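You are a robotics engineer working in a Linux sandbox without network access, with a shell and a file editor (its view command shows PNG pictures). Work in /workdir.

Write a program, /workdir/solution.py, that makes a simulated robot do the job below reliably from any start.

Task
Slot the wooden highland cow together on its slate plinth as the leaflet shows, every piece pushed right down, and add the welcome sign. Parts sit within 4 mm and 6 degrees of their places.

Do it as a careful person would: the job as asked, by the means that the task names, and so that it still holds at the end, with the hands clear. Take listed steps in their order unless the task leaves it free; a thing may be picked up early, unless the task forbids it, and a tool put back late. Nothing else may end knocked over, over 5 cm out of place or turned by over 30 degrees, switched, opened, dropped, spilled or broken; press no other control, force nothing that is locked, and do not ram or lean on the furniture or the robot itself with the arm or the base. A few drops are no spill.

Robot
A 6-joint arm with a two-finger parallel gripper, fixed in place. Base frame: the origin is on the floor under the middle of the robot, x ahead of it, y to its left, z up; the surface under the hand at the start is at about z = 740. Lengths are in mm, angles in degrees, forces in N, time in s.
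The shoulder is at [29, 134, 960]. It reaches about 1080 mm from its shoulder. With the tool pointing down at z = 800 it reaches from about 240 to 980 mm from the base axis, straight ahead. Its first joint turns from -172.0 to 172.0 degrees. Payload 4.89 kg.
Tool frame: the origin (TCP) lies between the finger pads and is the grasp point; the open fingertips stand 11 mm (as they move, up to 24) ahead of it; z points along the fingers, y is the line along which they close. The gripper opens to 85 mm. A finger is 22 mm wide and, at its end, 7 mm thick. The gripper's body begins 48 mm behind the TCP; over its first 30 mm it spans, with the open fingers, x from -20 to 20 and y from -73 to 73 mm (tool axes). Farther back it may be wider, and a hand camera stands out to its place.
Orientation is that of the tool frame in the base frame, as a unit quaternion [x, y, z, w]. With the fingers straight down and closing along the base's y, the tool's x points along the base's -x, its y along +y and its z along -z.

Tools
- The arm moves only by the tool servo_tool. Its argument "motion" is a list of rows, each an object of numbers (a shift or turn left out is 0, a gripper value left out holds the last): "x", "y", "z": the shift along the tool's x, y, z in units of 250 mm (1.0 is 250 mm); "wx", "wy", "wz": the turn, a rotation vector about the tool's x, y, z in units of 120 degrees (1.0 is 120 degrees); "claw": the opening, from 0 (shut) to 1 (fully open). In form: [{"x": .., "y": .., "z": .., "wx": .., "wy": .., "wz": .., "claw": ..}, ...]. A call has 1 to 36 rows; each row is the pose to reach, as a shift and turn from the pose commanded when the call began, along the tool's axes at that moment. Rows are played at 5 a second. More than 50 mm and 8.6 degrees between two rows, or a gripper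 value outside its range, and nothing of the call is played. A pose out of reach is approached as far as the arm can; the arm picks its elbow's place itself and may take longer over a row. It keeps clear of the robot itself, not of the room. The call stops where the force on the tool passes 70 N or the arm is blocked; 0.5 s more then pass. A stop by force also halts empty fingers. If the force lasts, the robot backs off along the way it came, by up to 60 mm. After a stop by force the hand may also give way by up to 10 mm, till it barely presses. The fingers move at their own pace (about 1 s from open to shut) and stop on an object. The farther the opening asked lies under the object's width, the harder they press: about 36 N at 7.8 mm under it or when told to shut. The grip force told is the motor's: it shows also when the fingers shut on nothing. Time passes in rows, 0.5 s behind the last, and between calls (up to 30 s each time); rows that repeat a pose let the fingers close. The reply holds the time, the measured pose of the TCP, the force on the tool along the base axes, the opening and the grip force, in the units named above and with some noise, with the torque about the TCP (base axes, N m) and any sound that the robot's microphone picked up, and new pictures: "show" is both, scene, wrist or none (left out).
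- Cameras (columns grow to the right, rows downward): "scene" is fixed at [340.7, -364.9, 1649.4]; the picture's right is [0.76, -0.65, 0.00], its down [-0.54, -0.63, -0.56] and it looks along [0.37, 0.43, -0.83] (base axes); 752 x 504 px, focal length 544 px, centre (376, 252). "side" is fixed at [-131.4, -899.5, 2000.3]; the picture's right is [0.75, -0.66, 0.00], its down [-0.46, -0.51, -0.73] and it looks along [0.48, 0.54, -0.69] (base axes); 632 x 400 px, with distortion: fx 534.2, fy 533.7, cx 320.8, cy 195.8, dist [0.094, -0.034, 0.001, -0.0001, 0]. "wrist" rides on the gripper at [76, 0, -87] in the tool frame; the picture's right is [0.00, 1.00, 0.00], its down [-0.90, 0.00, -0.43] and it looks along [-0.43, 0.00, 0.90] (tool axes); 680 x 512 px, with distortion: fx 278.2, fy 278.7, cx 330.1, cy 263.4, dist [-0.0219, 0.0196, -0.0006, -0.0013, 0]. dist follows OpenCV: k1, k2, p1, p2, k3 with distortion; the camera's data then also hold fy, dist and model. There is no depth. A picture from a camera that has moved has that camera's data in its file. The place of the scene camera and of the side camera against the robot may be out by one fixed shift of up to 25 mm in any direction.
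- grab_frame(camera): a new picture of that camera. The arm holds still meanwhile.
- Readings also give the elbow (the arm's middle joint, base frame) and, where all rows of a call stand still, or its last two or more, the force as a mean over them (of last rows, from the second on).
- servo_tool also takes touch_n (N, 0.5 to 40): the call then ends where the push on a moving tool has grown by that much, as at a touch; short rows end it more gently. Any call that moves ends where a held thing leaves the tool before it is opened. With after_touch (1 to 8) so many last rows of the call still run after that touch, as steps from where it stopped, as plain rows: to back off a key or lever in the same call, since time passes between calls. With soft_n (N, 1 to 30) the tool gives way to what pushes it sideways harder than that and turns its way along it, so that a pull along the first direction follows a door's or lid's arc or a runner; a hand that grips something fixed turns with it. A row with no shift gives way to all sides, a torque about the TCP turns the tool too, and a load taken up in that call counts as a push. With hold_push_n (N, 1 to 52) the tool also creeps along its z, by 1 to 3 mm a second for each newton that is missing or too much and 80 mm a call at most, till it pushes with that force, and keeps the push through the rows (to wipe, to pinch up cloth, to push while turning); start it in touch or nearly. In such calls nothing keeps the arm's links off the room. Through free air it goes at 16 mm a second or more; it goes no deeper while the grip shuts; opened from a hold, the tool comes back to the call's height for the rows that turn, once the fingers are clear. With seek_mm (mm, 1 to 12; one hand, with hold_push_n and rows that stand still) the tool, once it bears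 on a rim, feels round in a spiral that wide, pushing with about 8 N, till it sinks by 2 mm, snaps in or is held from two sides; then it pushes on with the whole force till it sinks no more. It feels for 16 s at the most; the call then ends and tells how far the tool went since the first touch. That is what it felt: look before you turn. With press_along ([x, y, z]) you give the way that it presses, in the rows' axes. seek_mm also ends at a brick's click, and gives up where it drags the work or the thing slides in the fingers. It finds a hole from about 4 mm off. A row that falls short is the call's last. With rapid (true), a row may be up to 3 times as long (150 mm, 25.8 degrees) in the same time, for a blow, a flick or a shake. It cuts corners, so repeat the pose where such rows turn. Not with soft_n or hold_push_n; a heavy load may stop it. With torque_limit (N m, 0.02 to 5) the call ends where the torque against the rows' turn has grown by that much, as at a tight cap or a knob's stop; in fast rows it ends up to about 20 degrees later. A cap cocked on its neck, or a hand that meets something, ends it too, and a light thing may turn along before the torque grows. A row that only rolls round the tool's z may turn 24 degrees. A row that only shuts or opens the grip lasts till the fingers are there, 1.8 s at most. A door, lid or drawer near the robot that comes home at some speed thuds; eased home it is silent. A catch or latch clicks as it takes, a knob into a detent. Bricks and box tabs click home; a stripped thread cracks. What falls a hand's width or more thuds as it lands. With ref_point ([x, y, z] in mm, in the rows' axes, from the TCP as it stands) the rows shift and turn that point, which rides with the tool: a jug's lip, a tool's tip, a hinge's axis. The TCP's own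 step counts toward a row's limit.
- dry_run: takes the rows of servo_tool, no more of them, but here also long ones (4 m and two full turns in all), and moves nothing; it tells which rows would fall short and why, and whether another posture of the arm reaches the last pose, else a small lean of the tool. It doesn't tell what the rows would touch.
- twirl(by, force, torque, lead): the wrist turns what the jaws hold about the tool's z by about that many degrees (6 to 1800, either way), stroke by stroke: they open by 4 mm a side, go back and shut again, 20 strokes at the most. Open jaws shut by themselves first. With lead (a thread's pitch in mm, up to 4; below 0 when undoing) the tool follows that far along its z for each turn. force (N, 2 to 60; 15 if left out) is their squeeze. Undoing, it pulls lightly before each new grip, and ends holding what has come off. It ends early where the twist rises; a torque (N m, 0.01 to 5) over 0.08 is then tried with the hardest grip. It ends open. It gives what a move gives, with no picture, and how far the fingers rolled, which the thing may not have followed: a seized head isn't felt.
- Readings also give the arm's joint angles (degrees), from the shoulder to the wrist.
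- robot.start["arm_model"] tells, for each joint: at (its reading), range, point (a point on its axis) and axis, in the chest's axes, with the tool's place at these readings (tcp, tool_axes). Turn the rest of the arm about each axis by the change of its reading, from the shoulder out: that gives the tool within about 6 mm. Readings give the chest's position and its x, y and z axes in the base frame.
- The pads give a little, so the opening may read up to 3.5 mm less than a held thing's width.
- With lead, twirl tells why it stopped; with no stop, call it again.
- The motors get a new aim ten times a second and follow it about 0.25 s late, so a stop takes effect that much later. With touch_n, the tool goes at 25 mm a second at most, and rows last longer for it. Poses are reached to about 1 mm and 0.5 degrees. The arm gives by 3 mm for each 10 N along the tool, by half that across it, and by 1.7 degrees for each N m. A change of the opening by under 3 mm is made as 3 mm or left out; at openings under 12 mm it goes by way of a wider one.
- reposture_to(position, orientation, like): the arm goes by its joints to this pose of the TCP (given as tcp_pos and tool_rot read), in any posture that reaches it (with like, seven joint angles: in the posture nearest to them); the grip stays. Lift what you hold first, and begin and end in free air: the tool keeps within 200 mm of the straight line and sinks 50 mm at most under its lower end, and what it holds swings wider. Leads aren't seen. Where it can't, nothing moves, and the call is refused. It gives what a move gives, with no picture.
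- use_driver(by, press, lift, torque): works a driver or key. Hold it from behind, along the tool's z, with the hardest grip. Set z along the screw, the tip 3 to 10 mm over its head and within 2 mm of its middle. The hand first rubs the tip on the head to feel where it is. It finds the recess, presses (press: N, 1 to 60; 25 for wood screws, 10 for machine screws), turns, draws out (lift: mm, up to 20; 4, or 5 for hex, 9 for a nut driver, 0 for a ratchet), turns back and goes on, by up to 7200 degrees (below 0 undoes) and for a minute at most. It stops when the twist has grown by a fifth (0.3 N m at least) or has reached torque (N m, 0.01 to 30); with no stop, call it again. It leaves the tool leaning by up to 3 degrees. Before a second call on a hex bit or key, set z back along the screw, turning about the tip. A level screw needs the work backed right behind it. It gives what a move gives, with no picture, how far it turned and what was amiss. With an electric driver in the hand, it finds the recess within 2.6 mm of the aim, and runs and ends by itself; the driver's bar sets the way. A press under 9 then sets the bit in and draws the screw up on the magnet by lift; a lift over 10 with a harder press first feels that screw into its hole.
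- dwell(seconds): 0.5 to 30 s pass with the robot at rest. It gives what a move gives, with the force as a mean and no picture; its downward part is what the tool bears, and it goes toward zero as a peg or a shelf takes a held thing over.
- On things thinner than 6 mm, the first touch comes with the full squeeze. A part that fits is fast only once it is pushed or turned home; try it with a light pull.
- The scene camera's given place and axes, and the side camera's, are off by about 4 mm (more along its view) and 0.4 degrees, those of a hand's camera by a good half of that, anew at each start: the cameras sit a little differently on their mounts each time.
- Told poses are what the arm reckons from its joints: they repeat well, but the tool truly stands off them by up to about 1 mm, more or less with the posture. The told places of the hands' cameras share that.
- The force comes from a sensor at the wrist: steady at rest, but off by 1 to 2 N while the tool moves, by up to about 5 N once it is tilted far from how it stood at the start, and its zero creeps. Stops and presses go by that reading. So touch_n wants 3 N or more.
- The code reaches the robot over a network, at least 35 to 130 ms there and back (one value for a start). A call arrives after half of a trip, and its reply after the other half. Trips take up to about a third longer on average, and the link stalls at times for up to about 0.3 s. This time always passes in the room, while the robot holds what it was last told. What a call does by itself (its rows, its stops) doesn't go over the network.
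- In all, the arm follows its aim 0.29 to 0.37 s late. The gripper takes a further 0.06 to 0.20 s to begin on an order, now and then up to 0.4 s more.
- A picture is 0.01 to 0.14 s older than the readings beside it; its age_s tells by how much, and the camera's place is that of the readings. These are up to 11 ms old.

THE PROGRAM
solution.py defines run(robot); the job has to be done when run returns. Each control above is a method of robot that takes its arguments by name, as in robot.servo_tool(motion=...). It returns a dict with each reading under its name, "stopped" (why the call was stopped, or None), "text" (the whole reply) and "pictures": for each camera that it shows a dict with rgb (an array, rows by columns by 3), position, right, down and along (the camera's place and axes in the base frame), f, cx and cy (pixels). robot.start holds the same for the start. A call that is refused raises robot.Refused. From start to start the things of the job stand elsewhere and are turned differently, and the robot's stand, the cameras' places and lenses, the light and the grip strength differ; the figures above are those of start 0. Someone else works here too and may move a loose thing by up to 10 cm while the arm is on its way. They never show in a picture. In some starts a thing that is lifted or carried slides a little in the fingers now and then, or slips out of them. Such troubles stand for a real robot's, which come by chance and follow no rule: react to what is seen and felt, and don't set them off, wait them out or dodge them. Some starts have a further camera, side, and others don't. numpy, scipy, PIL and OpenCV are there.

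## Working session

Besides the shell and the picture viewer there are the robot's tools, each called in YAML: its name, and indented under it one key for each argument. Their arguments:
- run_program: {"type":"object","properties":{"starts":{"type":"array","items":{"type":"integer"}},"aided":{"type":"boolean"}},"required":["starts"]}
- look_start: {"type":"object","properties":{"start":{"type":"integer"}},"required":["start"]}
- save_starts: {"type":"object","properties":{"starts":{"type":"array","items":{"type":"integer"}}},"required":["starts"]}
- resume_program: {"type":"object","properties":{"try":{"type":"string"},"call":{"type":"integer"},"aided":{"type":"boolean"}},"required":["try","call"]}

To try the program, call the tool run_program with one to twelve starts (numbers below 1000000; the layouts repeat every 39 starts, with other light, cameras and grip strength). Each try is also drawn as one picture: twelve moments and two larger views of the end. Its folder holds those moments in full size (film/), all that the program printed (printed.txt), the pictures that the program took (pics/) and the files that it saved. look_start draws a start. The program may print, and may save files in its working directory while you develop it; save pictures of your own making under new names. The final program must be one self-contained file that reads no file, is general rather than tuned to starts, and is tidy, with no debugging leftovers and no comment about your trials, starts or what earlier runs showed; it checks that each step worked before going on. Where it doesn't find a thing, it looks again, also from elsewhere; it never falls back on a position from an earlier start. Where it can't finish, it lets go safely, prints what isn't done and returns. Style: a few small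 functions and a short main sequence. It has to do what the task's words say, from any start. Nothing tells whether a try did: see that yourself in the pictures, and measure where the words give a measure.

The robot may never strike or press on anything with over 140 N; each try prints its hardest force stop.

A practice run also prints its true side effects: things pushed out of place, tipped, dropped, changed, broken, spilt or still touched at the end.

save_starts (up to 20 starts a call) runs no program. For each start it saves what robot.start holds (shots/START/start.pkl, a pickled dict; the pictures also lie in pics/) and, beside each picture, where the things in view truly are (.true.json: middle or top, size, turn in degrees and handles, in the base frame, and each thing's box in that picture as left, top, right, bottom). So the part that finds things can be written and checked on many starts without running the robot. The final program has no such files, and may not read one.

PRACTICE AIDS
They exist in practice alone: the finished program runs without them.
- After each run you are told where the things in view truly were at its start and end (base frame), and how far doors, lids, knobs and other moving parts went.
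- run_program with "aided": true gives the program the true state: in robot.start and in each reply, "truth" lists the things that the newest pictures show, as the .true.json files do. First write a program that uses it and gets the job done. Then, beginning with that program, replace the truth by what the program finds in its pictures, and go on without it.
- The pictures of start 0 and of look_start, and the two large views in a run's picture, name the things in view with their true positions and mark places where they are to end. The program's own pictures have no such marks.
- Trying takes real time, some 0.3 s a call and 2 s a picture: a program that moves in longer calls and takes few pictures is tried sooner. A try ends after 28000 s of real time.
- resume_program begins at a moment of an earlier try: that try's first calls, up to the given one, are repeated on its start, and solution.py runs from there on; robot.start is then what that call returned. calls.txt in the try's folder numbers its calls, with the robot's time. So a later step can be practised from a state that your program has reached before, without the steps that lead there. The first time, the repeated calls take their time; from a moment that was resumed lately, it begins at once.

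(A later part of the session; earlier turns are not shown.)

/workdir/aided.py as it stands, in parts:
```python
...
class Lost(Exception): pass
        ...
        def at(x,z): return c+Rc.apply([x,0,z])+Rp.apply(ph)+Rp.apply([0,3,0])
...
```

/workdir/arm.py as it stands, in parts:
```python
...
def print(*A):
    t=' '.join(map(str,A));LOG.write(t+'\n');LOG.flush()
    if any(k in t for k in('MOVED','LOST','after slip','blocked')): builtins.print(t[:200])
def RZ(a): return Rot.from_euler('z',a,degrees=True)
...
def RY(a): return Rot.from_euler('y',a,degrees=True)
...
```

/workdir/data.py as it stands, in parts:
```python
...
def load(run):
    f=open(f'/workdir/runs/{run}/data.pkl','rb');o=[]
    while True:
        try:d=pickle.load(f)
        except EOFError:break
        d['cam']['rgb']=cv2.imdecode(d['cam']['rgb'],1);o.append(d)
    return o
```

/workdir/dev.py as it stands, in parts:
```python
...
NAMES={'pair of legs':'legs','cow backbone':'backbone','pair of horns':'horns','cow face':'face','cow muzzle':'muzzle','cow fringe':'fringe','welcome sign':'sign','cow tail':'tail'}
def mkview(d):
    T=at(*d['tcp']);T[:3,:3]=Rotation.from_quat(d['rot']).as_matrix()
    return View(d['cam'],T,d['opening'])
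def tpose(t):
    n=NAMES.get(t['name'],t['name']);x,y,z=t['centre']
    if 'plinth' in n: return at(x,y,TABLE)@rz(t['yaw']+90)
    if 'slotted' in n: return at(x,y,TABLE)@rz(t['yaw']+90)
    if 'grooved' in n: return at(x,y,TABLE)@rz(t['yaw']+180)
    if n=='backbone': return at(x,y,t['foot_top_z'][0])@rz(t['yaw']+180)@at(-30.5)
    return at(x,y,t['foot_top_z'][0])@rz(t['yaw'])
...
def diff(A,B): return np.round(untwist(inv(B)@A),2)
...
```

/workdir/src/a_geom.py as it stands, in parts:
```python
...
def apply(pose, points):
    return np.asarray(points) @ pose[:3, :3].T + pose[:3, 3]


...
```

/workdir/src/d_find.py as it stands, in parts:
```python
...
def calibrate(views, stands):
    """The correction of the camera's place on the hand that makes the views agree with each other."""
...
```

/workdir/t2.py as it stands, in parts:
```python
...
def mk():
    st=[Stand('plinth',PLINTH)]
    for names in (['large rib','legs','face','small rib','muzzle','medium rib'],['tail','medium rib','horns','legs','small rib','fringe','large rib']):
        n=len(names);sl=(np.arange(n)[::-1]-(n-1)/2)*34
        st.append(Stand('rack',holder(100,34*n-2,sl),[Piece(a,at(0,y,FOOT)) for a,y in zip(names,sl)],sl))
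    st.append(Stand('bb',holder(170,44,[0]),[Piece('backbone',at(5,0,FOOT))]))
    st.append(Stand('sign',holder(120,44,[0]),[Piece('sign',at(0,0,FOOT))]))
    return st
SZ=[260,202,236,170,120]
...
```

```bash
cd /workdir && cat > t3.py <<'E'
from t2 import *
import collections
H={'legs':(89,20,0),'backbone':(65,18,0),'large rib':(97,16,0),'medium rib':(86,16,0),'small rib':(74,16,0),'tail':(64,16,0),'horns':(56,16,0),'face':(68,16,0),'fringe':(47,16,0),'muzzle':(43,16,17),'sign':(38,12,38)}
ST=collections.defaultdict(list)
def nm(t): return NAMES.get(t['name'],t['name'])
for run in sys.argv[1:]:
    D=data.load(run);V=[mkview(d) for d in D[:6]];st=mk()
    T=[t for d in D[:40] for t in d['truth'] if t['size'][0]==260][0];st[0].pose=tpose(T);PL=tpose(T)
    M=calibrate([V[1]]+V[3:],st[:1]);known={}
    for d in D[6:]:
        for t in d['truth']:
            if t['size'][1]!=6: known[t['size'][0]]=t
        kind,_,n=d['tag'].partition(' ');n=NAMES.get(n,n)
        if kind=='end': continue
        v=mkview(d);v.mount=M
        pcs=[t for t in d['truth'] if t['size'][1]==6]
        held=lambda t: kind in('over','mouth','lifted') and nm(t)==n and norm(np.array(t['centre'])-d['tcp'])<85 and t['foot_top_z'][0]>752
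        th=[(SHAPES[nm(t)],tpose(t)) for t in pcs]
        if kind in('look','hover'):
            c=[t for t in pcs if nm(t)==n and t['foot_top_z'][0]<748 and abs(t['centre'][1]-PL[1,3])>120]
            if not c: print('no truth',run,d['tag']);continue
            t=min(c,key=lambda t:norm(np.array(t['centre'])-d['tcp']));P=tpose(t)
            hs=[(s.shape,tpose(known[z])) for s,z in zip(st,SZ) if z in known]
            oth=[x for x,u in zip(th,pcs) if u is not t]+hs
            Q,s=fit([v],P,[(SHAPES[n],np.eye(4))],[4*X,2*Y,1.5*RZ],oth);ST[kind,n].append([*diff(Q,P)[[0,1,5]],s])
        if kind in('over','mouth','after'):
            Q,s=fit([v],PL,[(PLINTH,np.eye(4))],[6*X,6*Y,2*RZ],th);ST['plinth',kind].append([*diff(Q,PL)[[0,1,5]],s])
            bb=[t for t in pcs if nm(t)=='backbone' and t['foot_top_z'][0]==800]
            if bb:
                P=tpose(bb[0]);Q,s=fit([v],P,[(SHAPES['backbone'],np.eye(4))],[4*X,3*Y,1.5*RZ],[x for x,u in zip(th,pcs) if u is not bb[0]]);ST['bb '+kind,n].append([*diff(Q,P)[[0,1,5]],s])
        if kind=='after':
            for t in pcs:
                if nm(t)==n and t['foot_top_z'][0]>780 and abs(t['centre'][1]-d['tcp'][1])<10:
                    P=tpose(t);Q,s=fit([v],P,[(SHAPES[n],np.eye(4))],[2*X,2*Y,12*Z],[x for x,u in zip(th,pcs) if u is not t]);ST['seat',n].append([*diff(Q,P)[:3],s])
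        if kind=='mouth' and n!='sign':
            c=[t for t in pcs if held(t)]
            if c:
                t=c[0];P=tpose(t);P[:3,:3]=(PL@rz(90*(n=='backbone')))[:3,:3];h,dep,u=H[n];G=at(u,0,h-dep+8)
                loc=apply(inv(P),d['tcp']);P=P@at(0,loc[1],0)
                Q,s=fit([v],P@G,[(SHAPES[n],inv(G))],[4*X,1*Y,10*Z,3*RY]);ST['hand',n].append([*diff(Q@inv(G),P)[[0,1,2,4]],s])
for k in sorted(ST):
    a=np.array(ST[k]);print('%-22s %2d mean'%(' '.join(k),len(a)),np.round(a.mean(0),1)[:-1],'sd',np.round(a.std(0),1)[:-1],'max',np.round(np.abs(a).max(0),1)[:-1],'score %.2f min %.2f'%(a[:,-1].mean(),a[:,-1].min()))
E
python3 t3.py 014_start{0,1,2,9,10,21,38} 013_start7
```

```text
bb after face           8 mean [-0.3  0.1 -0. ] sd [0.6 0.6 0.2] max [1.  1.  0.3] score 0.47 min 0.42
bb after fringe         8 mean [-0.5 -0.1  0.1] sd [0.8 0.7 0.2] max [1.6 1.3 0.4] score 0.40 min 0.37
bb after horns          8 mean [-0.4  0.1 -0.1] sd [0.6 0.7 0.2] max [1.3 1.  0.4] score 0.47 min 0.43
bb after large rib     16 mean [-0.2  0.1  0.1] sd [0.7 0.8 0.1] max [1.4 1.3 0.3] score 0.51 min 0.47
bb after medium rib    16 mean [-0.3  0.1  0. ] sd [0.8 0.7 0.1] max [1.8 1.2 0.4] score 0.50 min 0.45
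bb after muzzle         8 mean [-0.5 -0.1  0.1] sd [0.7 0.8 0.3] max [1.8 1.1 0.5] score 0.47 min 0.43
bb after small rib     16 mean [-0.1  0.1 -0. ] sd [0.7 0.8 0.1] max [1.3 1.4 0.4] score 0.49 min 0.43
bb after tail           7 mean [-0.1  0.   0.1] sd [0.9 0.8 0.2] max [1.7 1.2 0.4] score 0.48 min 0.44
bb mouth face           8 mean [-0.4  0.1 -0.1] sd [0.7 0.6 0.2] max [1.5 0.8 0.4] score 0.46 min 0.41
bb mouth fringe         8 mean [-0.4 -0.1  0.2] sd [0.8 0.8 0.3] max [1.8 1.2 0.5] score 0.44 min 0.40
bb mouth horns          8 mean [-0.4 -0.  -0. ] sd [0.7 0.6 0.2] max [1.6 0.9 0.4] score 0.45 min 0.41
bb mouth large rib     16 mean [-0.2 -0.1  0.2] sd [0.7 0.8 0.1] max [1.6 1.2 0.3] score 0.49 min 0.44
bb mouth medium rib    16 mean [-0.3  0.1  0. ] sd [0.8 0.9 0.1] max [1.7 1.2 0.3] score 0.47 min 0.43
bb mouth muzzle         8 mean [-0.5 -0.2  0. ] sd [0.6 0.7 0.2] max [1.4 1.1 0.3] score 0.45 min 0.39
bb mouth sign           8 mean [-0.2  0.3  0.8] sd [0.6 1.  0.5] max [1.2 2.  1.3] score 0.44 min 0.38
bb mouth small rib     16 mean [-0.  0. -0.] sd [0.8 0.8 0.1] max [1.4 1.5 0.3] score 0.48 min 0.44
bb mouth tail           7 mean [-0.3 -0.   0.2] sd [0.8 0.9 0.2] max [1.4 1.4 0.5] score 0.46 min 0.42
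bb over face            8 mean [-0.6  0.1 -0.1] sd [0.8 0.6 0.2] max [1.6 0.9 0.4] score 0.44 min 0.41
bb over fringe          8 mean [-0.7 -0.1  0.2] sd [0.7 0.9 0.3] max [1.9 1.4 0.6] score 0.42 min 0.35
bb over horns           8 mean [-0.6  0.  -0. ] sd [0.8 0.7 0.2] max [2.1 0.9 0.4] score 0.44 min 0.42
bb over large rib      16 mean [-0.1 -0.   0.1] sd [0.7 0.8 0.1] max [1.3 1.4 0.3] score 0.49 min 0.45
bb over medium rib     16 mean [-0.4  0.2  0. ] sd [0.8 0.8 0.2] max [1.7 1.4 0.3] score 0.47 min 0.43
bb over muzzle          8 mean [-0.7 -0.  -0. ] sd [0.8 0.6 0.2] max [1.9 0.9 0.3] score 0.47 min 0.42
bb over sign            8 mean [-0.4 -0.2  0.2] sd [0.9 1.  0.2] max [1.9 1.9 0.6] score 0.48 min 0.42
bb over small rib      16 mean [-0.2  0.  -0. ] sd [0.7 0.8 0.1] max [1.4 1.4 0.4] score 0.48 min 0.44
bb over tail            8 mean [-0.   0.   0.2] sd [0.7 0.9 0.2] max [1.2 1.2 0.4] score 0.47 min 0.43
hand backbone           8 mean [ 0.3  0.2  1.3 -0.7] sd [0.5 0.8 0.3 0.4] max [1.  1.1 1.8 1.2] score 0.59 min 0.53
hand face               8 mean [-0.8 -0.3  0.9  0.2] sd [1.1 0.5 2.  0.3] max [2.6 1.3 3.8 0.6] score 0.64 min 0.57
hand fringe             8 mean [-1.3 -0.5  2.1 -0.1] sd [0.8 0.7 2.4 0.3] max [2.8 1.6 6.7 0.5] score 0.68 min 0.61
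hand horns              8 mean [ 0.5 -0.3  3.3 -0.1] sd [0.6 0.6 0.9 0.2] max [1.4 1.1 5.2 0.4] score 0.72 min 0.62
hand large rib         16 mean [-1.8 -0.2  3.8  0.7] sd [1.4 0.6 1.8 0.8] max [3.6 1.2 6.6 2.1] score 0.73 min 0.66
hand legs              16 mean [ 1.9 -0.2 -1.9 -0.2] sd [1.8 0.5 1.2 0.7] max [5.  1.2 3.5 1.2] score 0.77 min 0.62
hand medium rib        16 mean [-2.9 -0.2  7.1  1.3] sd [1.5 0.5 2.7 0.7] max [ 5.8  1.  12.4  2.6] score 0.60 min 0.53
hand muzzle             8 mean [-0.  -0.4  1.9  0.1] sd [1.7 0.7 2.5 0.3] max [3.9 2.1 6.5 0.7] score 0.50 min 0.29
hand small rib         16 mean [-0.4 -0.4 -0.4  0.4] sd [1.6 0.5 3.  0.9] max [5.  1.5 5.9 3. ] score 0.58 min 0.34
hand tail               7 mean [-0.1 -0.3 -1.1  0.5] sd [1.  0.3 2.5 0.5] max [1.3 0.8 4.1 1.2] score 0.66 min 0.63
hover backbone          8 mean [-0.5 -0.1  0.1] sd [0.6 0.8 0.3] max [1.3 1.3 0.6] score 0.57 min 0.52
hover face              8 mean [ 0.2 -0.5 -0.3] sd [0.7 0.8 0.5] max [1.  1.6 1.1] score 0.67 min 0.61
hover fringe            8 mean [-1.4 -0.4  0.1] sd [1.  1.  0.5] max [2.8 1.8 1. ] score 0.70 min 0.63
hover horns             8 mean [ 1.1 -0.6 -0.1] sd [1.1 0.6 0.3] max [2.8 1.8 0.5] score 0.72 min 0.57
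hover large rib        16 mean [-1.2 -0.5  0. ] sd [1.2 0.5 0.5] max [3.2 1.5 1.1] score 0.72 min 0.66
hover legs             16 mean [ 0.1 -0.3  0.1] sd [1.  0.7 0.5] max [2.9 1.6 1.1] score 0.59 min 0.47
hover medium rib       16 mean [-1.2 -0.5 -0.2] sd [1.  0.8 0.6] max [2.9 2.  1. ] score 0.64 min 0.55
hover muzzle            8 mean [-0.2 -0.3  0.1] sd [0.7 0.4 0.5] max [1.2 1.  0.9] score 0.75 min 0.72
hover sign             10 mean [0.5 0.1 0.1] sd [0.6 0.7 0.3] max [1.3 1.2 0.5] score 0.39 min 0.28
hover small rib        16 mean [-0.9 -0.7 -0.8] sd [1.1 0.7 0.8] max [3.8 1.9 1.5] score 0.50 min 0.39
hover tail              9 mean [-1.3 -0.5 -0.3] sd [1.3 0.8 0.7] max [3.8 1.9 1.3] score 0.58 min 0.50
look backbone           8 mean [-0.3 -0.2  0.1] sd [0.7 0.8 0.3] max [1.3 1.6 0.5] score 0.51 min 0.48
look face               8 mean [-0.1 -0.4  0.2] sd [0.8 0.6 0.2] max [1.5 1.5 0.5] score 0.56 min 0.51
look fringe             8 mean [-0.6 -0.5 -0.1] sd [0.9 0.7 0.2] max [1.7 1.4 0.4] score 0.46 min 0.43
look horns              8 mean [ 0.6 -0.8 -0.2] sd [0.7 0.5 0.3] max [1.5 1.8 0.5] score 0.59 min 0.57
look large rib         16 mean [-0.2 -0.6  0.1] sd [0.9 0.4 0.3] max [2.  1.3 0.5] score 0.52 min 0.44
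look legs              16 mean [ 0.2 -0.4 -0. ] sd [0.8 0.6 0.2] max [1.4 1.5 0.4] score 0.47 min 0.40
look medium rib        16 mean [-0.1 -0.6 -0.1] sd [0.8 0.7 0.3] max [1.8 1.8 0.5] score 0.45 min 0.37
look muzzle             8 mean [ 0.1 -0.4  0.1] sd [0.7 0.3 0.1] max [1.1 1.  0.2] score 0.58 min 0.52
look sign              10 mean [0.8 0.2 0. ] sd [0.8 1.  0.3] max [1.8 1.7 0.6] score 0.53 min 0.35
look small rib         16 mean [-0.1 -0.5  0.1] sd [0.5 0.5 0.2] max [1.  1.2 0.5] score 0.41 min 0.28
look tail               9 mean [-0.4 -0.5 -0.2] sd [1.  0.6 0.1] max [2.  1.4 0.3] score 0.37 min 0.33
plinth after           87 mean [-0.2 -0.6  0. ] sd [0.7 0.6 0.1] max [1.7 1.9 0.2] score 0.72 min 0.62
plinth mouth           119 mean [-0.2 -0.6  0. ] sd [0.7 0.7 0.1] max [1.5 2.  0.2] score 0.72 min 0.59
plinth over            120 mean [-0.2 -0.7  0. ] sd [0.8 0.7 0.1] max [1.6 2.3 0.2] score 0.72 min 0.53
seat face               8 mean [-0.2 -0.7  2. ] sd [0.5 0.5 2.3] max [1.  1.3 5.7] score 0.70 min 0.66
seat fringe             8 mean [-0.5 -0.5  3.2] sd [0.4 0.7 4.8] max [1.3 1.5 9.2] score 0.71 min 0.65
seat horns              8 mean [ 0.2 -0.5  7.8] sd [0.4 0.5 1.7] max [ 0.9  1.4 11. ] score 0.81 min 0.76
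seat large rib         16 mean [-0.4 -0.3  9.6] sd [0.7 0.6 2.4] max [ 2.   1.5 12.8] score 0.78 min 0.74
seat medium rib        16 mean [-0.8 -0.5  8.7] sd [0.5 0.7 2.7] max [ 1.7  1.6 13.7] score 0.69 min 0.59
seat muzzle             8 mean [-0.  -0.4  0.1] sd [0.1 0.6 2.2] max [0.1 1.3 4. ] score 0.76 min 0.71
seat small rib         16 mean [-0.7 -0.3 -2.9] sd [0.5 0.6 2. ] max [1.6 1.8 6.6] score 0.58 min 0.46
seat tail               7 mean [-0.5 -0.4 -1.2] sd [0.6 0.8 2.8] max [1.7 1.8 4.6] score 0.63 min 0.59
```

```bash
cd /workdir && ls -la . src && cat src/a_geom.py src/b_kit.py
```

```text
.:
total 120
drwxr-xr-x  8 agent agent  4096 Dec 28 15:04 .
drwxr-xr-x 22 root  root   4096 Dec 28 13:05 ..
-rw-r--r--  1 agent agent  9804 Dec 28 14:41 aided.py
-rw-r--r--  1 agent agent  3156 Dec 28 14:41 arm.py
-rw-r--r--  1 agent agent  2335 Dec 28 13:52 base.py
-rw-r--r--  1 agent agent   255 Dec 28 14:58 data.py
-rw-r--r--  1 agent agent  1304 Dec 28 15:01 dev.py
-rw-r--r--  1 agent agent   474 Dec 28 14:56 ev.py
-rw-r--r--  1 agent agent   710 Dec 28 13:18 geo.py
-rw-r--r--  1 agent agent   559 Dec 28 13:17 mont.py
-rw-r--r--  1 agent agent  1120 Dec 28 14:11 outl.py
drwxr-xr-x  2 agent agent  4096 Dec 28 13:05 pics
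-rw-r--r--  1 agent agent   284 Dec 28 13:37 rect.py
drwxr-xr-x 23 agent agent  4096 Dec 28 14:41 runs
drwxr-xr-x 41 agent agent  4096 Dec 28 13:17 shots
-rw-r--r--  1 agent agent 12960 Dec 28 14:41 solution.py
drwxr-xr-x  2 agent agent  4096 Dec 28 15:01 src
drwxr-xr-x  3 agent agent  4096 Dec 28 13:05 start0
-rw-r--r--  1 agent agent   873 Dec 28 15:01 t1.py
-rw-r--r--  1 agent agent  1482 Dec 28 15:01 t2.py
-rw-r--r--  1 agent agent  2980 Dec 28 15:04 t3.py
-rw-r--r--  1 agent agent   935 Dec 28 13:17 tab.py
-rw-r--r--  1 agent agent   281 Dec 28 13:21 truth.py
drwxr-xr-x  2 agent agent  4096 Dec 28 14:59 v

src:
total 36
drwxr-xr-x 2 agent agent 4096 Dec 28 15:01 .
drwxr-xr-x 8 agent agent 4096 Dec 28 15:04 ..
-rw-r--r-- 1 agent agent 1300 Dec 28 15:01 a_geom.py
-rw-r--r-- 1 agent agent 5895 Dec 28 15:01 b_kit.py
-rw-r--r-- 1 agent agent 7358 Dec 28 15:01 c_vision.py
-rw-r--r-- 1 agent agent 4189 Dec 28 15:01 d_find.py
"""Slots the wooden highland cow together on its plinth and adds the welcome sign.

Lengths are in mm, angles in degrees, poses are 4 x 4 matrices in the base frame.
Things are found by fitting the edges of their shapes to the wrist camera's pictures.
"""
import itertools

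import cv2
import numpy as np
from scipy.optimize import least_squares, linear_sum_assignment
from scipy.spatial.transform import Rotation

# ---------------------------------------------------------------- poses

inv = np.linalg.inv
norm = np.linalg.norm


def at(x=0.0, y=0.0, z=0.0):
    pose = np.eye(4)
    pose[:3, 3] = x, y, z
    return pose


def twist(v):
    """The pose of a shift v[:3] and a rotation vector v[3:]."""
    pose = at(*v[:3])
    pose[:3, :3] = cv2.Rodrigues(np.radians(np.array(v[3:], float)))[0]
    return pose


def untwist(pose):
    return np.r_[pose[:3, 3], Rotation.from_matrix(pose[:3, :3]).as_rotvec(degrees=True)]


def rx(angle):
    return twist([0, 0, 0, angle, 0, 0])


def ry(angle):
    return twist([0, 0, 0, 0, angle, 0])


def rz(angle):
    return twist([0, 0, 0, 0, 0, angle])


def apply(pose, points):
    return np.asarray(points) @ pose[:3, :3].T + pose[:3, 3]


def yaw_of(pose):
    return np.degrees(np.arctan2(pose[1, 0], pose[0, 0]))


X, Y, Z, RX, RY, RZ = np.eye(6)


# ---------------------------------------------------------------- the kit

TABLE = 740.0
THICK = 6.0       # of every piece
SLOT = 6.8        # width of every slot
FOOT = 6.0        # height of the slots' floors over the table, in holders and plinth
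PLINTH_TOP = 20.0


class Shape:
    """An outline in the x-z plane of `frame`, with a thickness along its y."""

    def __init__(self, outline, thickness=THICK, frame=np.eye(4), holes=(), above=-1e3):
        self.outline = np.array(outline, float)
        self.to_flat = inv(frame)
        (x0, z0), (x1, z1) = self.outline.min(0), self.outline.max(0)
        self.low, self.high = np.array([x0, -thickness / 2, z0]), np.array([x1, thickness / 2, z1])
        solid = np.zeros((int(4 * (z1 - z0)) + 2, int(4 * (x1 - x0)) + 2), np.uint8)
        cv2.fillPoly(solid, [np.int32(4 * (self.outline - (x0, z0)))], 1)
        self.solid = cv2.erode(solid, np.ones((5, 5)), borderValue=0) > 0
        ends = []
        for loop in [self.outline, *map(np.array, holes)]:
            for before, a, b in zip(np.roll(loop, 1, 0), loop, np.roll(loop, -1, 0)):
                near, far = (a[0], self.low[1], a[1]), (a[0], self.high[1], a[1])
                ends += [(near, (b[0], near[1], b[1])), (far, (b[0], far[1], b[1]))]
                if (a - before) @ (b - a) < 0.8 * norm(a - before) * norm(b - a):
                    ends.append((near, far))
        points, steps = [], []
        for a, b in apply(frame, ends):
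            count = max(1, round(norm(b - a) / 2.5))
            if min(a[2], b[2]) > above:
                points += [a + (b - a) * (k + 0.5) / count for k in range(count)]
                steps += [(b - a) / count] * count
        self.points, self.steps = np.array(points), np.array(steps)

    def hides(self, pose, eye, points):
        """Which of the points this shape hides from the eye."""
        local = self.to_flat @ inv(pose)
        eye = apply(local, eye)
        rays = apply(local, points) - eye + 1e-9
        a, b = (self.low + 0.4 - eye) / rays, (self.high - 0.4 - eye) / rays
        enter, leave = np.minimum(a, b).max(1).clip(0), np.maximum(a, b).min(1).clip(max=1)
        hidden = enter < leave
        depth = np.linspace(enter[hidden], leave[hidden], 14)
        cells = np.int32(4 * (eye + depth[..., None] * rays[hidden] - self.low))
        hidden[hidden] = self.solid[cells[..., 2], cells[..., 0]].any(0)
        return hidden


def mirrored(half):
    return half + [(-x, z) for x, z in half[::-1] if x]


def slotted(side, depth):
    """A symmetric piece: `side` runs up from its foot, the slot opens downward."""
    return Shape(mirrored([(SLOT / 2, depth), (SLOT / 2, 2), (SLOT / 2 + 2, 0)] + side))


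def dome(width, height, shaggy=True):
    w = width / 2
    curve = np.array([(0, 1), (.31, .988), (.584, .938), (.776, .854), (.892, .741), (.969, .595), (1, .38)])
    curve = curve[::-1] * (w, height)
    side = []
    for x in np.arange(11, w - 8, 9) if shaggy else ():
        side += [(x - 2.5, 0), (x, 7), (x + 2.5, 0)]
    side += [(w - 5, 0), (w, 7)]
    for z in np.arange(16, 0.6 * height, 11) if shaggy else ():
        lower, upper = np.interp([z - 4.5, z], curve[:, 1], curve[:, 0])
        side += [(lower, z - 4.5), (upper - 4.5, z + 2), (upper, z)]
    return side + [(x, z) for x, z in curve if z > side[-1][1] + 2]


def notch(x, rim, floor, way):
    """A slot at x with a chamfered mouth, for an outline that runs along `way` (+1 or -1)."""
    w, inward = way * SLOT / 2, np.sign(floor - rim) * 2
    return [(x - w - 2 * way, rim), (x - w, rim + inward), (x - w, floor),
            (x + w, floor), (x + w, rim + inward), (x + w + 2 * way, rim)]


def backbone():
    outline = [(-95, 7.6), (-88.6, 0)] + notch(-48, 0, 17, 1) + notch(48, 0, 17, 1)
    outline += [(72.5, 0), (84.6, 18), (156, 20.5), (156, 47)] + notch(146, 47, 32, -1) + [(136, 47), (133, 75)]
    for x, floor in (125, 61), (104, 50), (83, 55):
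        outline += notch(x, 75, floor, -1)
    outline += [(74.2, 75), (69.7, 65)]
    for x in 60, 36, 12, -12, -36, -60, -84:
        outline += notch(x, 65, 42, -1)
    return Shape(outline + [(-95, 59.7)])


def holder(length, width, slots):
    """A block with slots along its x."""
    outline = [(-width / 2, 18), (-width / 2, 0), (width / 2, 0), (width / 2, 18)]
    for y in sorted(slots, reverse=True):
        outline += [(y + SLOT / 2, 18), (y + SLOT / 2, FOOT), (y - SLOT / 2, FOOT), (y - SLOT / 2, 18)]
    return Shape(outline, length, rz(90), above=17)


def box(x, y, width, length):
    return [(x + i * width / 2, y + j * length / 2) for i, j in ((-1, -1), (1, -1), (1, 1), (-1, 1))]


# A piece's origin is the middle of its foot (the backbone's: between its legs), z is up.
SHAPES = {
    'legs': Shape(mirrored([(8, 44), (14, 34), (14, 0), (33, 0), (35, 2), (35, 16), (29, 89), (5.4, 89),
                            (3.4, 87), (3.4, 71)])),
    'backbone': backbone(),
    'large rib': slotted(dome(94, 97), 53),
    'medium rib': slotted(dome(84, 86), 49),
    'small rib': slotted(dome(72, 74), 44),
    'horns': slotted([(16, 0), (20.5, 5), (20.5, 37), (23, 40), (41, 40), (59.5, 49.5), (66, 70), (53, 58.5),
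                      (38, 52.5), (0, 56.5)], 22),
    'face': slotted([(17, 0), (26, 25), (26, 41), (41, 40), (46, 47.5), (27, 57), (16.5, 68)], 30),
    'muzzle': slotted(dome(42, 43, shaggy=False), 22),
    'fringe': slotted(dome(54, 47), 15),
    'sign': Shape(mirrored([(49, 0), (50, 1), (50, 34), (46, 38)])),
    'tail': slotted(dome(48, 64), 36),
}
LEG_SLOTS, SIGN_SLOT = (38, -58), -56
# The plinth's origin is on the table under its middle; y points to the head, the sign is toward -x.
PLINTH = Shape(box(0, 0, 140, 260), PLINTH_TOP, at(z=PLINTH_TOP / 2) @ rx(-90), above=PLINTH_TOP - 1,
               holes=[box(0, y, 70.8, SLOT) for y in LEG_SLOTS] + [box(SIGN_SLOT, 0, SLOT, 101.8)])
RACK_PITCH = 34
```

```bash
cd /workdir && cat src/c_vision.py src/d_find.py
```

```text
# ---------------------------------------------------------------- vision

TIP = 24.2        # how far the nearly shut fingertips stand ahead of the TCP


def gripper_shape(opening):
    w = opening / 2
    side = [(w + 10, TIP + 3), (w + 17, TIP - 5), (w + 19, TIP - 38), (w + 37, TIP - 46), (76, TIP - 95), (76, -110)]
    return Shape(mirrored(side), 34, rz(90))


class View:
    """A picture of the wrist camera; `mount` corrects the camera's told place."""

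    def __init__(self, picture, tool, opening):
        self.told = at(*picture['position'])
        axes = np.array([picture[k] for k in ('right', 'down', 'along')]).T
        self.told[:3, :3] = Rotation.from_matrix(axes).as_matrix()
        self.mount, self.tool, self.gripper = np.eye(4), tool, gripper_shape(opening)
        self.focal = np.array([picture['f'], picture.get('fy', picture['f'])])
        self.centre = np.array([picture['cx'], picture['cy']])
        self.dist = picture.get('dist', np.zeros(5))
        self.image = cv2.GaussianBlur(np.float32(picture['rgb']), (0, 0), 0.8)
        scale = 8 * np.sqrt(cv2.blur(self.image, (7, 7)).mean(2, keepdims=True) / 100 + 0.2)
        self.slopes = [cv2.Sobel(self.image, -1, *way) / scale for way in ((1, 0), (0, 1))]

    @property
    def camera(self):
        return self.told @ self.mount

    def project(self, points):
        local = apply(inv(self.camera), points)
        x, y = np.moveaxis(local[..., :2] / local[..., 2:].clip(1), -1, 0).clip(-3, 3)
        k1, k2, p1, p2, k3 = self.dist
        r = x * x + y * y
        radial = 1 + r * (k1 + r * (k2 + r * k3))
        return np.stack([x * radial + 2 * p1 * x * y + p2 * (r + 2 * x * x),
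                         y * radial + 2 * p2 * x * y + p1 * (r + 2 * y * y)], -1) * self.focal + self.centre

    def sees(self, points, things):
        """Which points are in the picture and not behind the gripper or one of the things."""
        pixels = self.project(points)
        seen = ((pixels > 4) & (pixels < np.array(self.image.shape[1::-1]) - 5)).all(-1)
        for shape, pose in [(self.gripper, self.tool), *things]:
            seen[seen] = ~shape.hides(pose, self.camera[:3, 3], points[seen])
        return seen


def sample(image, pixels):
    return cv2.remap(image, np.float32(pixels), None, cv2.INTER_LINEAR, borderMode=cv2.BORDER_REPLICATE)


class Edges:
    """The visible edge points of some things in a view, and the picture's edges that lie near each."""

    def __init__(self, view, things, others, reach):
        points = np.vstack([apply(pose, shape.points) for shape, pose in things])
        steps = np.vstack([shape.steps @ pose[:3, :3].T for shape, pose in things])
        seen = view.sees(points, [*things, *others])
        self.view, self.points = view, points[seen]
        self.pixels = view.project(self.points)
        along = view.project(self.points + steps[seen]) - self.pixels
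        length = norm(along, axis=1) + 1e-6
        self.weight = length.clip(max=4) / 4
        self.normal = along[:, ::-1] * (1, -1) / length[:, None]
        self.found, self.strength = np.zeros((2, len(length), 6))
        if len(length):
            self.search(np.arange(-reach - 1, reach + 1.1, 0.5))

    def search(self, offsets):
        nx, ny = self.normal.T[..., None, None]
        line = self.pixels[:, None] + offsets[:, None] * self.normal[:, None]
        gx, gy = (sample(slope, line) for slope in self.view.slopes)
        across, along = norm(gx * nx + gy * ny, axis=2), norm(gy * nx - gx * ny, axis=2)
        a, b, c = across[:, :-4], across[:, 2:-2], across[:, 4:]
        peak = (b > across[:, 1:-3]) & (b >= across[:, 3:-1])
        place = offsets[2:-2] + ((c - a) / (2 * (2 * b - a - c).clip(1e-3))).clip(-0.5, 0.5)
        clear = (b - 1.5 * along[:, 2:-2] - 1).clip(0) * peak
        strength = clear / (clear + 4)
        best = np.argsort(-strength, axis=1)[:, :6]
        self.found, self.strength = (np.take_along_axis(v, best, 1) for v in (place, strength))

    def shift(self, motion):
        """How far, in pixels across the edges, a motion takes the points."""
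        return ((self.view.project(apply(motion, self.points)) - self.pixels) * self.normal).sum(1)

    def nearest(self, shift, spread):
        """For edges shifted so far: the best picture edge of each, and how well it fits."""
        fit = self.strength * np.exp(-0.5 * ((self.found - shift[:, None]) / spread) ** 2)
        rows, best = np.arange(len(fit)), fit.argmax(1)
        return self.found[rows, best], fit[rows, best] * self.weight


def best_on_grid(edges, slopes, spans, reach):
    """Tries all combinations of the free motions within their spans, a pixel or so apart."""
    offsets = np.arange(-reach, reach + 0.1, 0.5)
    table = np.vstack([np.stack([e.nearest(np.full(len(e.points), t), 1.2)[1] for t in offsets], 1) for e in edges])
    keep = np.linspace(0, len(table) - 1, min(len(table), 700)).astype(int)
    table, slopes = np.pad(table[keep], ((0, 0), (1, 1))), np.vstack(slopes)[keep]
    counts = np.ceil(spans * np.sqrt((slopes ** 2).mean(0)) / 1.2).astype(int).clip(1, 12)
    grid = np.array(list(itertools.product(*(np.linspace(-s, s, 2 * n + 1) for s, n in zip(spans, counts)))))
    cells = np.rint(2 * (np.float32(grid) @ np.float32(slopes.T) + reach) + 1).astype(int).clip(0, len(offsets) + 1)
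    score = table[np.arange(len(table)), cells].sum(1)
    return grid[(score * (1 - 0.03 * ((grid / spans) ** 2).sum(1))).argmax()]


def fit(views, pose, parts, motions, others=()):
    """Moves a body of parts (shape, pose in the body) by the motions (twists, each as long as the
    search is to go) till its edges lie on those of the views. Gives the pose and a score from 0 to 1."""
    motions = np.array(motions, float)
    spans = norm(motions, axis=1)
    units = motions / spans[:, None]
    moved = np.zeros(len(spans))
    for coarse in True, False:
        placed = pose @ twist(moved @ units)
        things = [(shape, placed @ local) for shape, local in parts]
        edges = [Edges(view, things, others, 3) for view in views]
        if sum(e.weight.sum() for e in edges) < 5:
            return pose, 0.0
        nudges = [pose @ twist(moved @ units + 0.1 * unit) @ inv(placed) for unit in units]
        slopes = [np.stack([10 * e.shift(nudge) for nudge in nudges], 1) for e in edges]
        step = np.zeros(len(spans))
        if coarse:
            reach = int(min(30, np.percentile(np.abs(np.vstack(slopes)) @ spans, 90) + 2))
            for e in edges:
                if len(e.points):
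                    e.search(np.arange(-reach - 1, reach + 1.1, 0.5))
            step = best_on_grid(edges, slopes, spans, reach)
        for spread in (1.2, 1.0) if coarse else (1.0, 0.8, 0.7, 0.7, 0.7):
            matrix = np.diag(2 / spans ** 2)
            pull = -matrix @ (moved + step)
            for e, slope in zip(edges, slopes):
                found, weight = e.nearest(slope @ step, spread)
                matrix = matrix + slope.T * weight @ slope
                pull = pull + slope.T * weight @ (found - slope @ step)
            step = step + np.linalg.solve(matrix, pull)
        moved = moved + step
    support = sum(e.nearest(slope @ step, 0.9)[1].sum() for e, slope in zip(edges, slopes))
    return pose @ twist(moved @ units), support / sum(e.weight.sum() for e in edges)


# ---------------------------------------------------------------- finding things

CELL = 2.0        # of the maps of the table


class Piece:
    def __init__(self, name, local=np.eye(4)):
        self.name, self.shape, self.local = name, SHAPES[name], local


class Stand:
    """A loose thing on the table that pieces stand in: a rack, a holder or the plinth."""

    def __init__(self, name, shape, pieces=(), slots=()):
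        self.name, self.shape, self.pieces, self.slots = name, shape, list(pieces), slots
        self.pose = None

    def parts(self):
        return [(self.shape, np.eye(4))] + [(piece.shape, piece.local) for piece in self.pieces]

    def things(self, but=None):
        return [(self.shape, self.pose)] + [(p.shape, self.pose @ p.local) for p in self.pieces if p is not but]


def level_grid(centre, half, height):
    xs, ys = (np.arange(c - h, c + h, CELL) for c, h in zip(centre, half))
    return np.stack(np.meshgrid(xs, ys, [height]), -1)[:, :, 0]


def edge_map(views, grid):
    """The views' edges laid on a level grid, as complex numbers with twice the edges' angle."""
    total, count = 0, 0.3
    for view in views:
        seen = view.sees(grid.reshape(-1, 3), []).reshape(grid.shape[:2])
        flat = np.sqrt(sample(view.image, view.project(grid)).clip(0) + 20)
        square = ((cv2.Sobel(flat, -1, 1, 0) + 1j * cv2.Sobel(flat, -1, 0, 1)) ** 2).sum(2)
        total, count = total + seen * square / (np.abs(square) + 12), count + seen
    return total / count


def candidates(views, shape, centre, half, yaws, count):
    """Poses at which the top face of the shape best matches the views."""
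    grid = level_grid(centre, half, TABLE + shape.points[0, 2])
    edges = edge_map(views, grid)
    maps = [cv2.GaussianBlur(np.float32(part), (0, 0), 0.8) for part in (edges.real, edges.imag)]
    radius = int(norm(shape.points[:, :2], axis=1).max() / CELL) + 2
    scores = []
    for yaw in yaws:
        cells = np.rint(apply(rz(yaw), shape.points) / CELL).astype(int) + radius
        steps = apply(rz(yaw), shape.steps)
        kernel = np.zeros((2 * radius + 1,) * 2, complex)
        kernel[cells[:, 1], cells[:, 0]] = -np.exp(2j * np.arctan2(steps[:, 1], steps[:, 0]))
        scores.append(sum(cv2.filter2D(m, -1, np.float32(k), borderType=cv2.BORDER_CONSTANT)
                          for m, k in zip(maps, (kernel.real, kernel.imag))))
    best, turn = np.max(scores, 0), np.argmax(scores, 0)
    rows, cols = np.nonzero((best == cv2.dilate(best, np.ones((7, 7)))) & (best > 0))
    order = np.argsort(-best[rows, cols])[:count]
    return [at(*grid[r, c, :2], TABLE) @ rz(yaws[turn[r, c]]) for r, c in zip(rows[order], cols[order])]


def best_fit(views, poses, parts, others=()):
    fits = [fit(views, pose, parts, [6 * X, 6 * Y, 2.5 * RZ], others) for pose in poses]
    return max(fits, key=lambda result: result[1], default=(None, 0.0))


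def calibrate(views, stands):
    """The correction of the camera's place on the hand that makes the views agree with each other."""
    matches = []
    for (k, stand), view in itertools.product(enumerate(stands), views):
        pose, _ = fit([view], stand.pose, stand.parts(), [8 * X, 8 * Y, 2 * RZ])
        pose, score = fit([view], pose, stand.parts(), [2 * X, 2 * Y, 7 * Z, RZ])
        if score > 0.4:
            edges = Edges(view, [(stand.shape, pose)], [(s, pose @ p) for s, p in stand.parts()[1:]], 3)
            found, weight = edges.nearest(np.zeros(len(edges.points)), 0.9)
            matches.append((k, edges, apply(inv(pose), edges.points), found, np.sqrt(weight)))

    def misfit(v):
        poses = [stand.pose @ at(x, y) @ rz(yaw) for stand, (x, y, yaw) in zip(stands, v[6:].reshape(-1, 3))]
        errors = [v[:6] / (2.5, 2.5, 4, 0.25, 0.25, 0.25), v[6:] / 30]
        for k, edges, points, found, weight in matches:
            edges.view.mount = twist(v[:6])
            pixels = edges.view.project(apply(poses[k], points))
            errors.append(weight * (((pixels - edges.pixels) * edges.normal).sum(1) - found) / 1.5)
        return np.concatenate(errors)

    return twist(least_squares(misfit, np.zeros(6 + 3 * len(stands)), diff_step=None).x[:6])
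```

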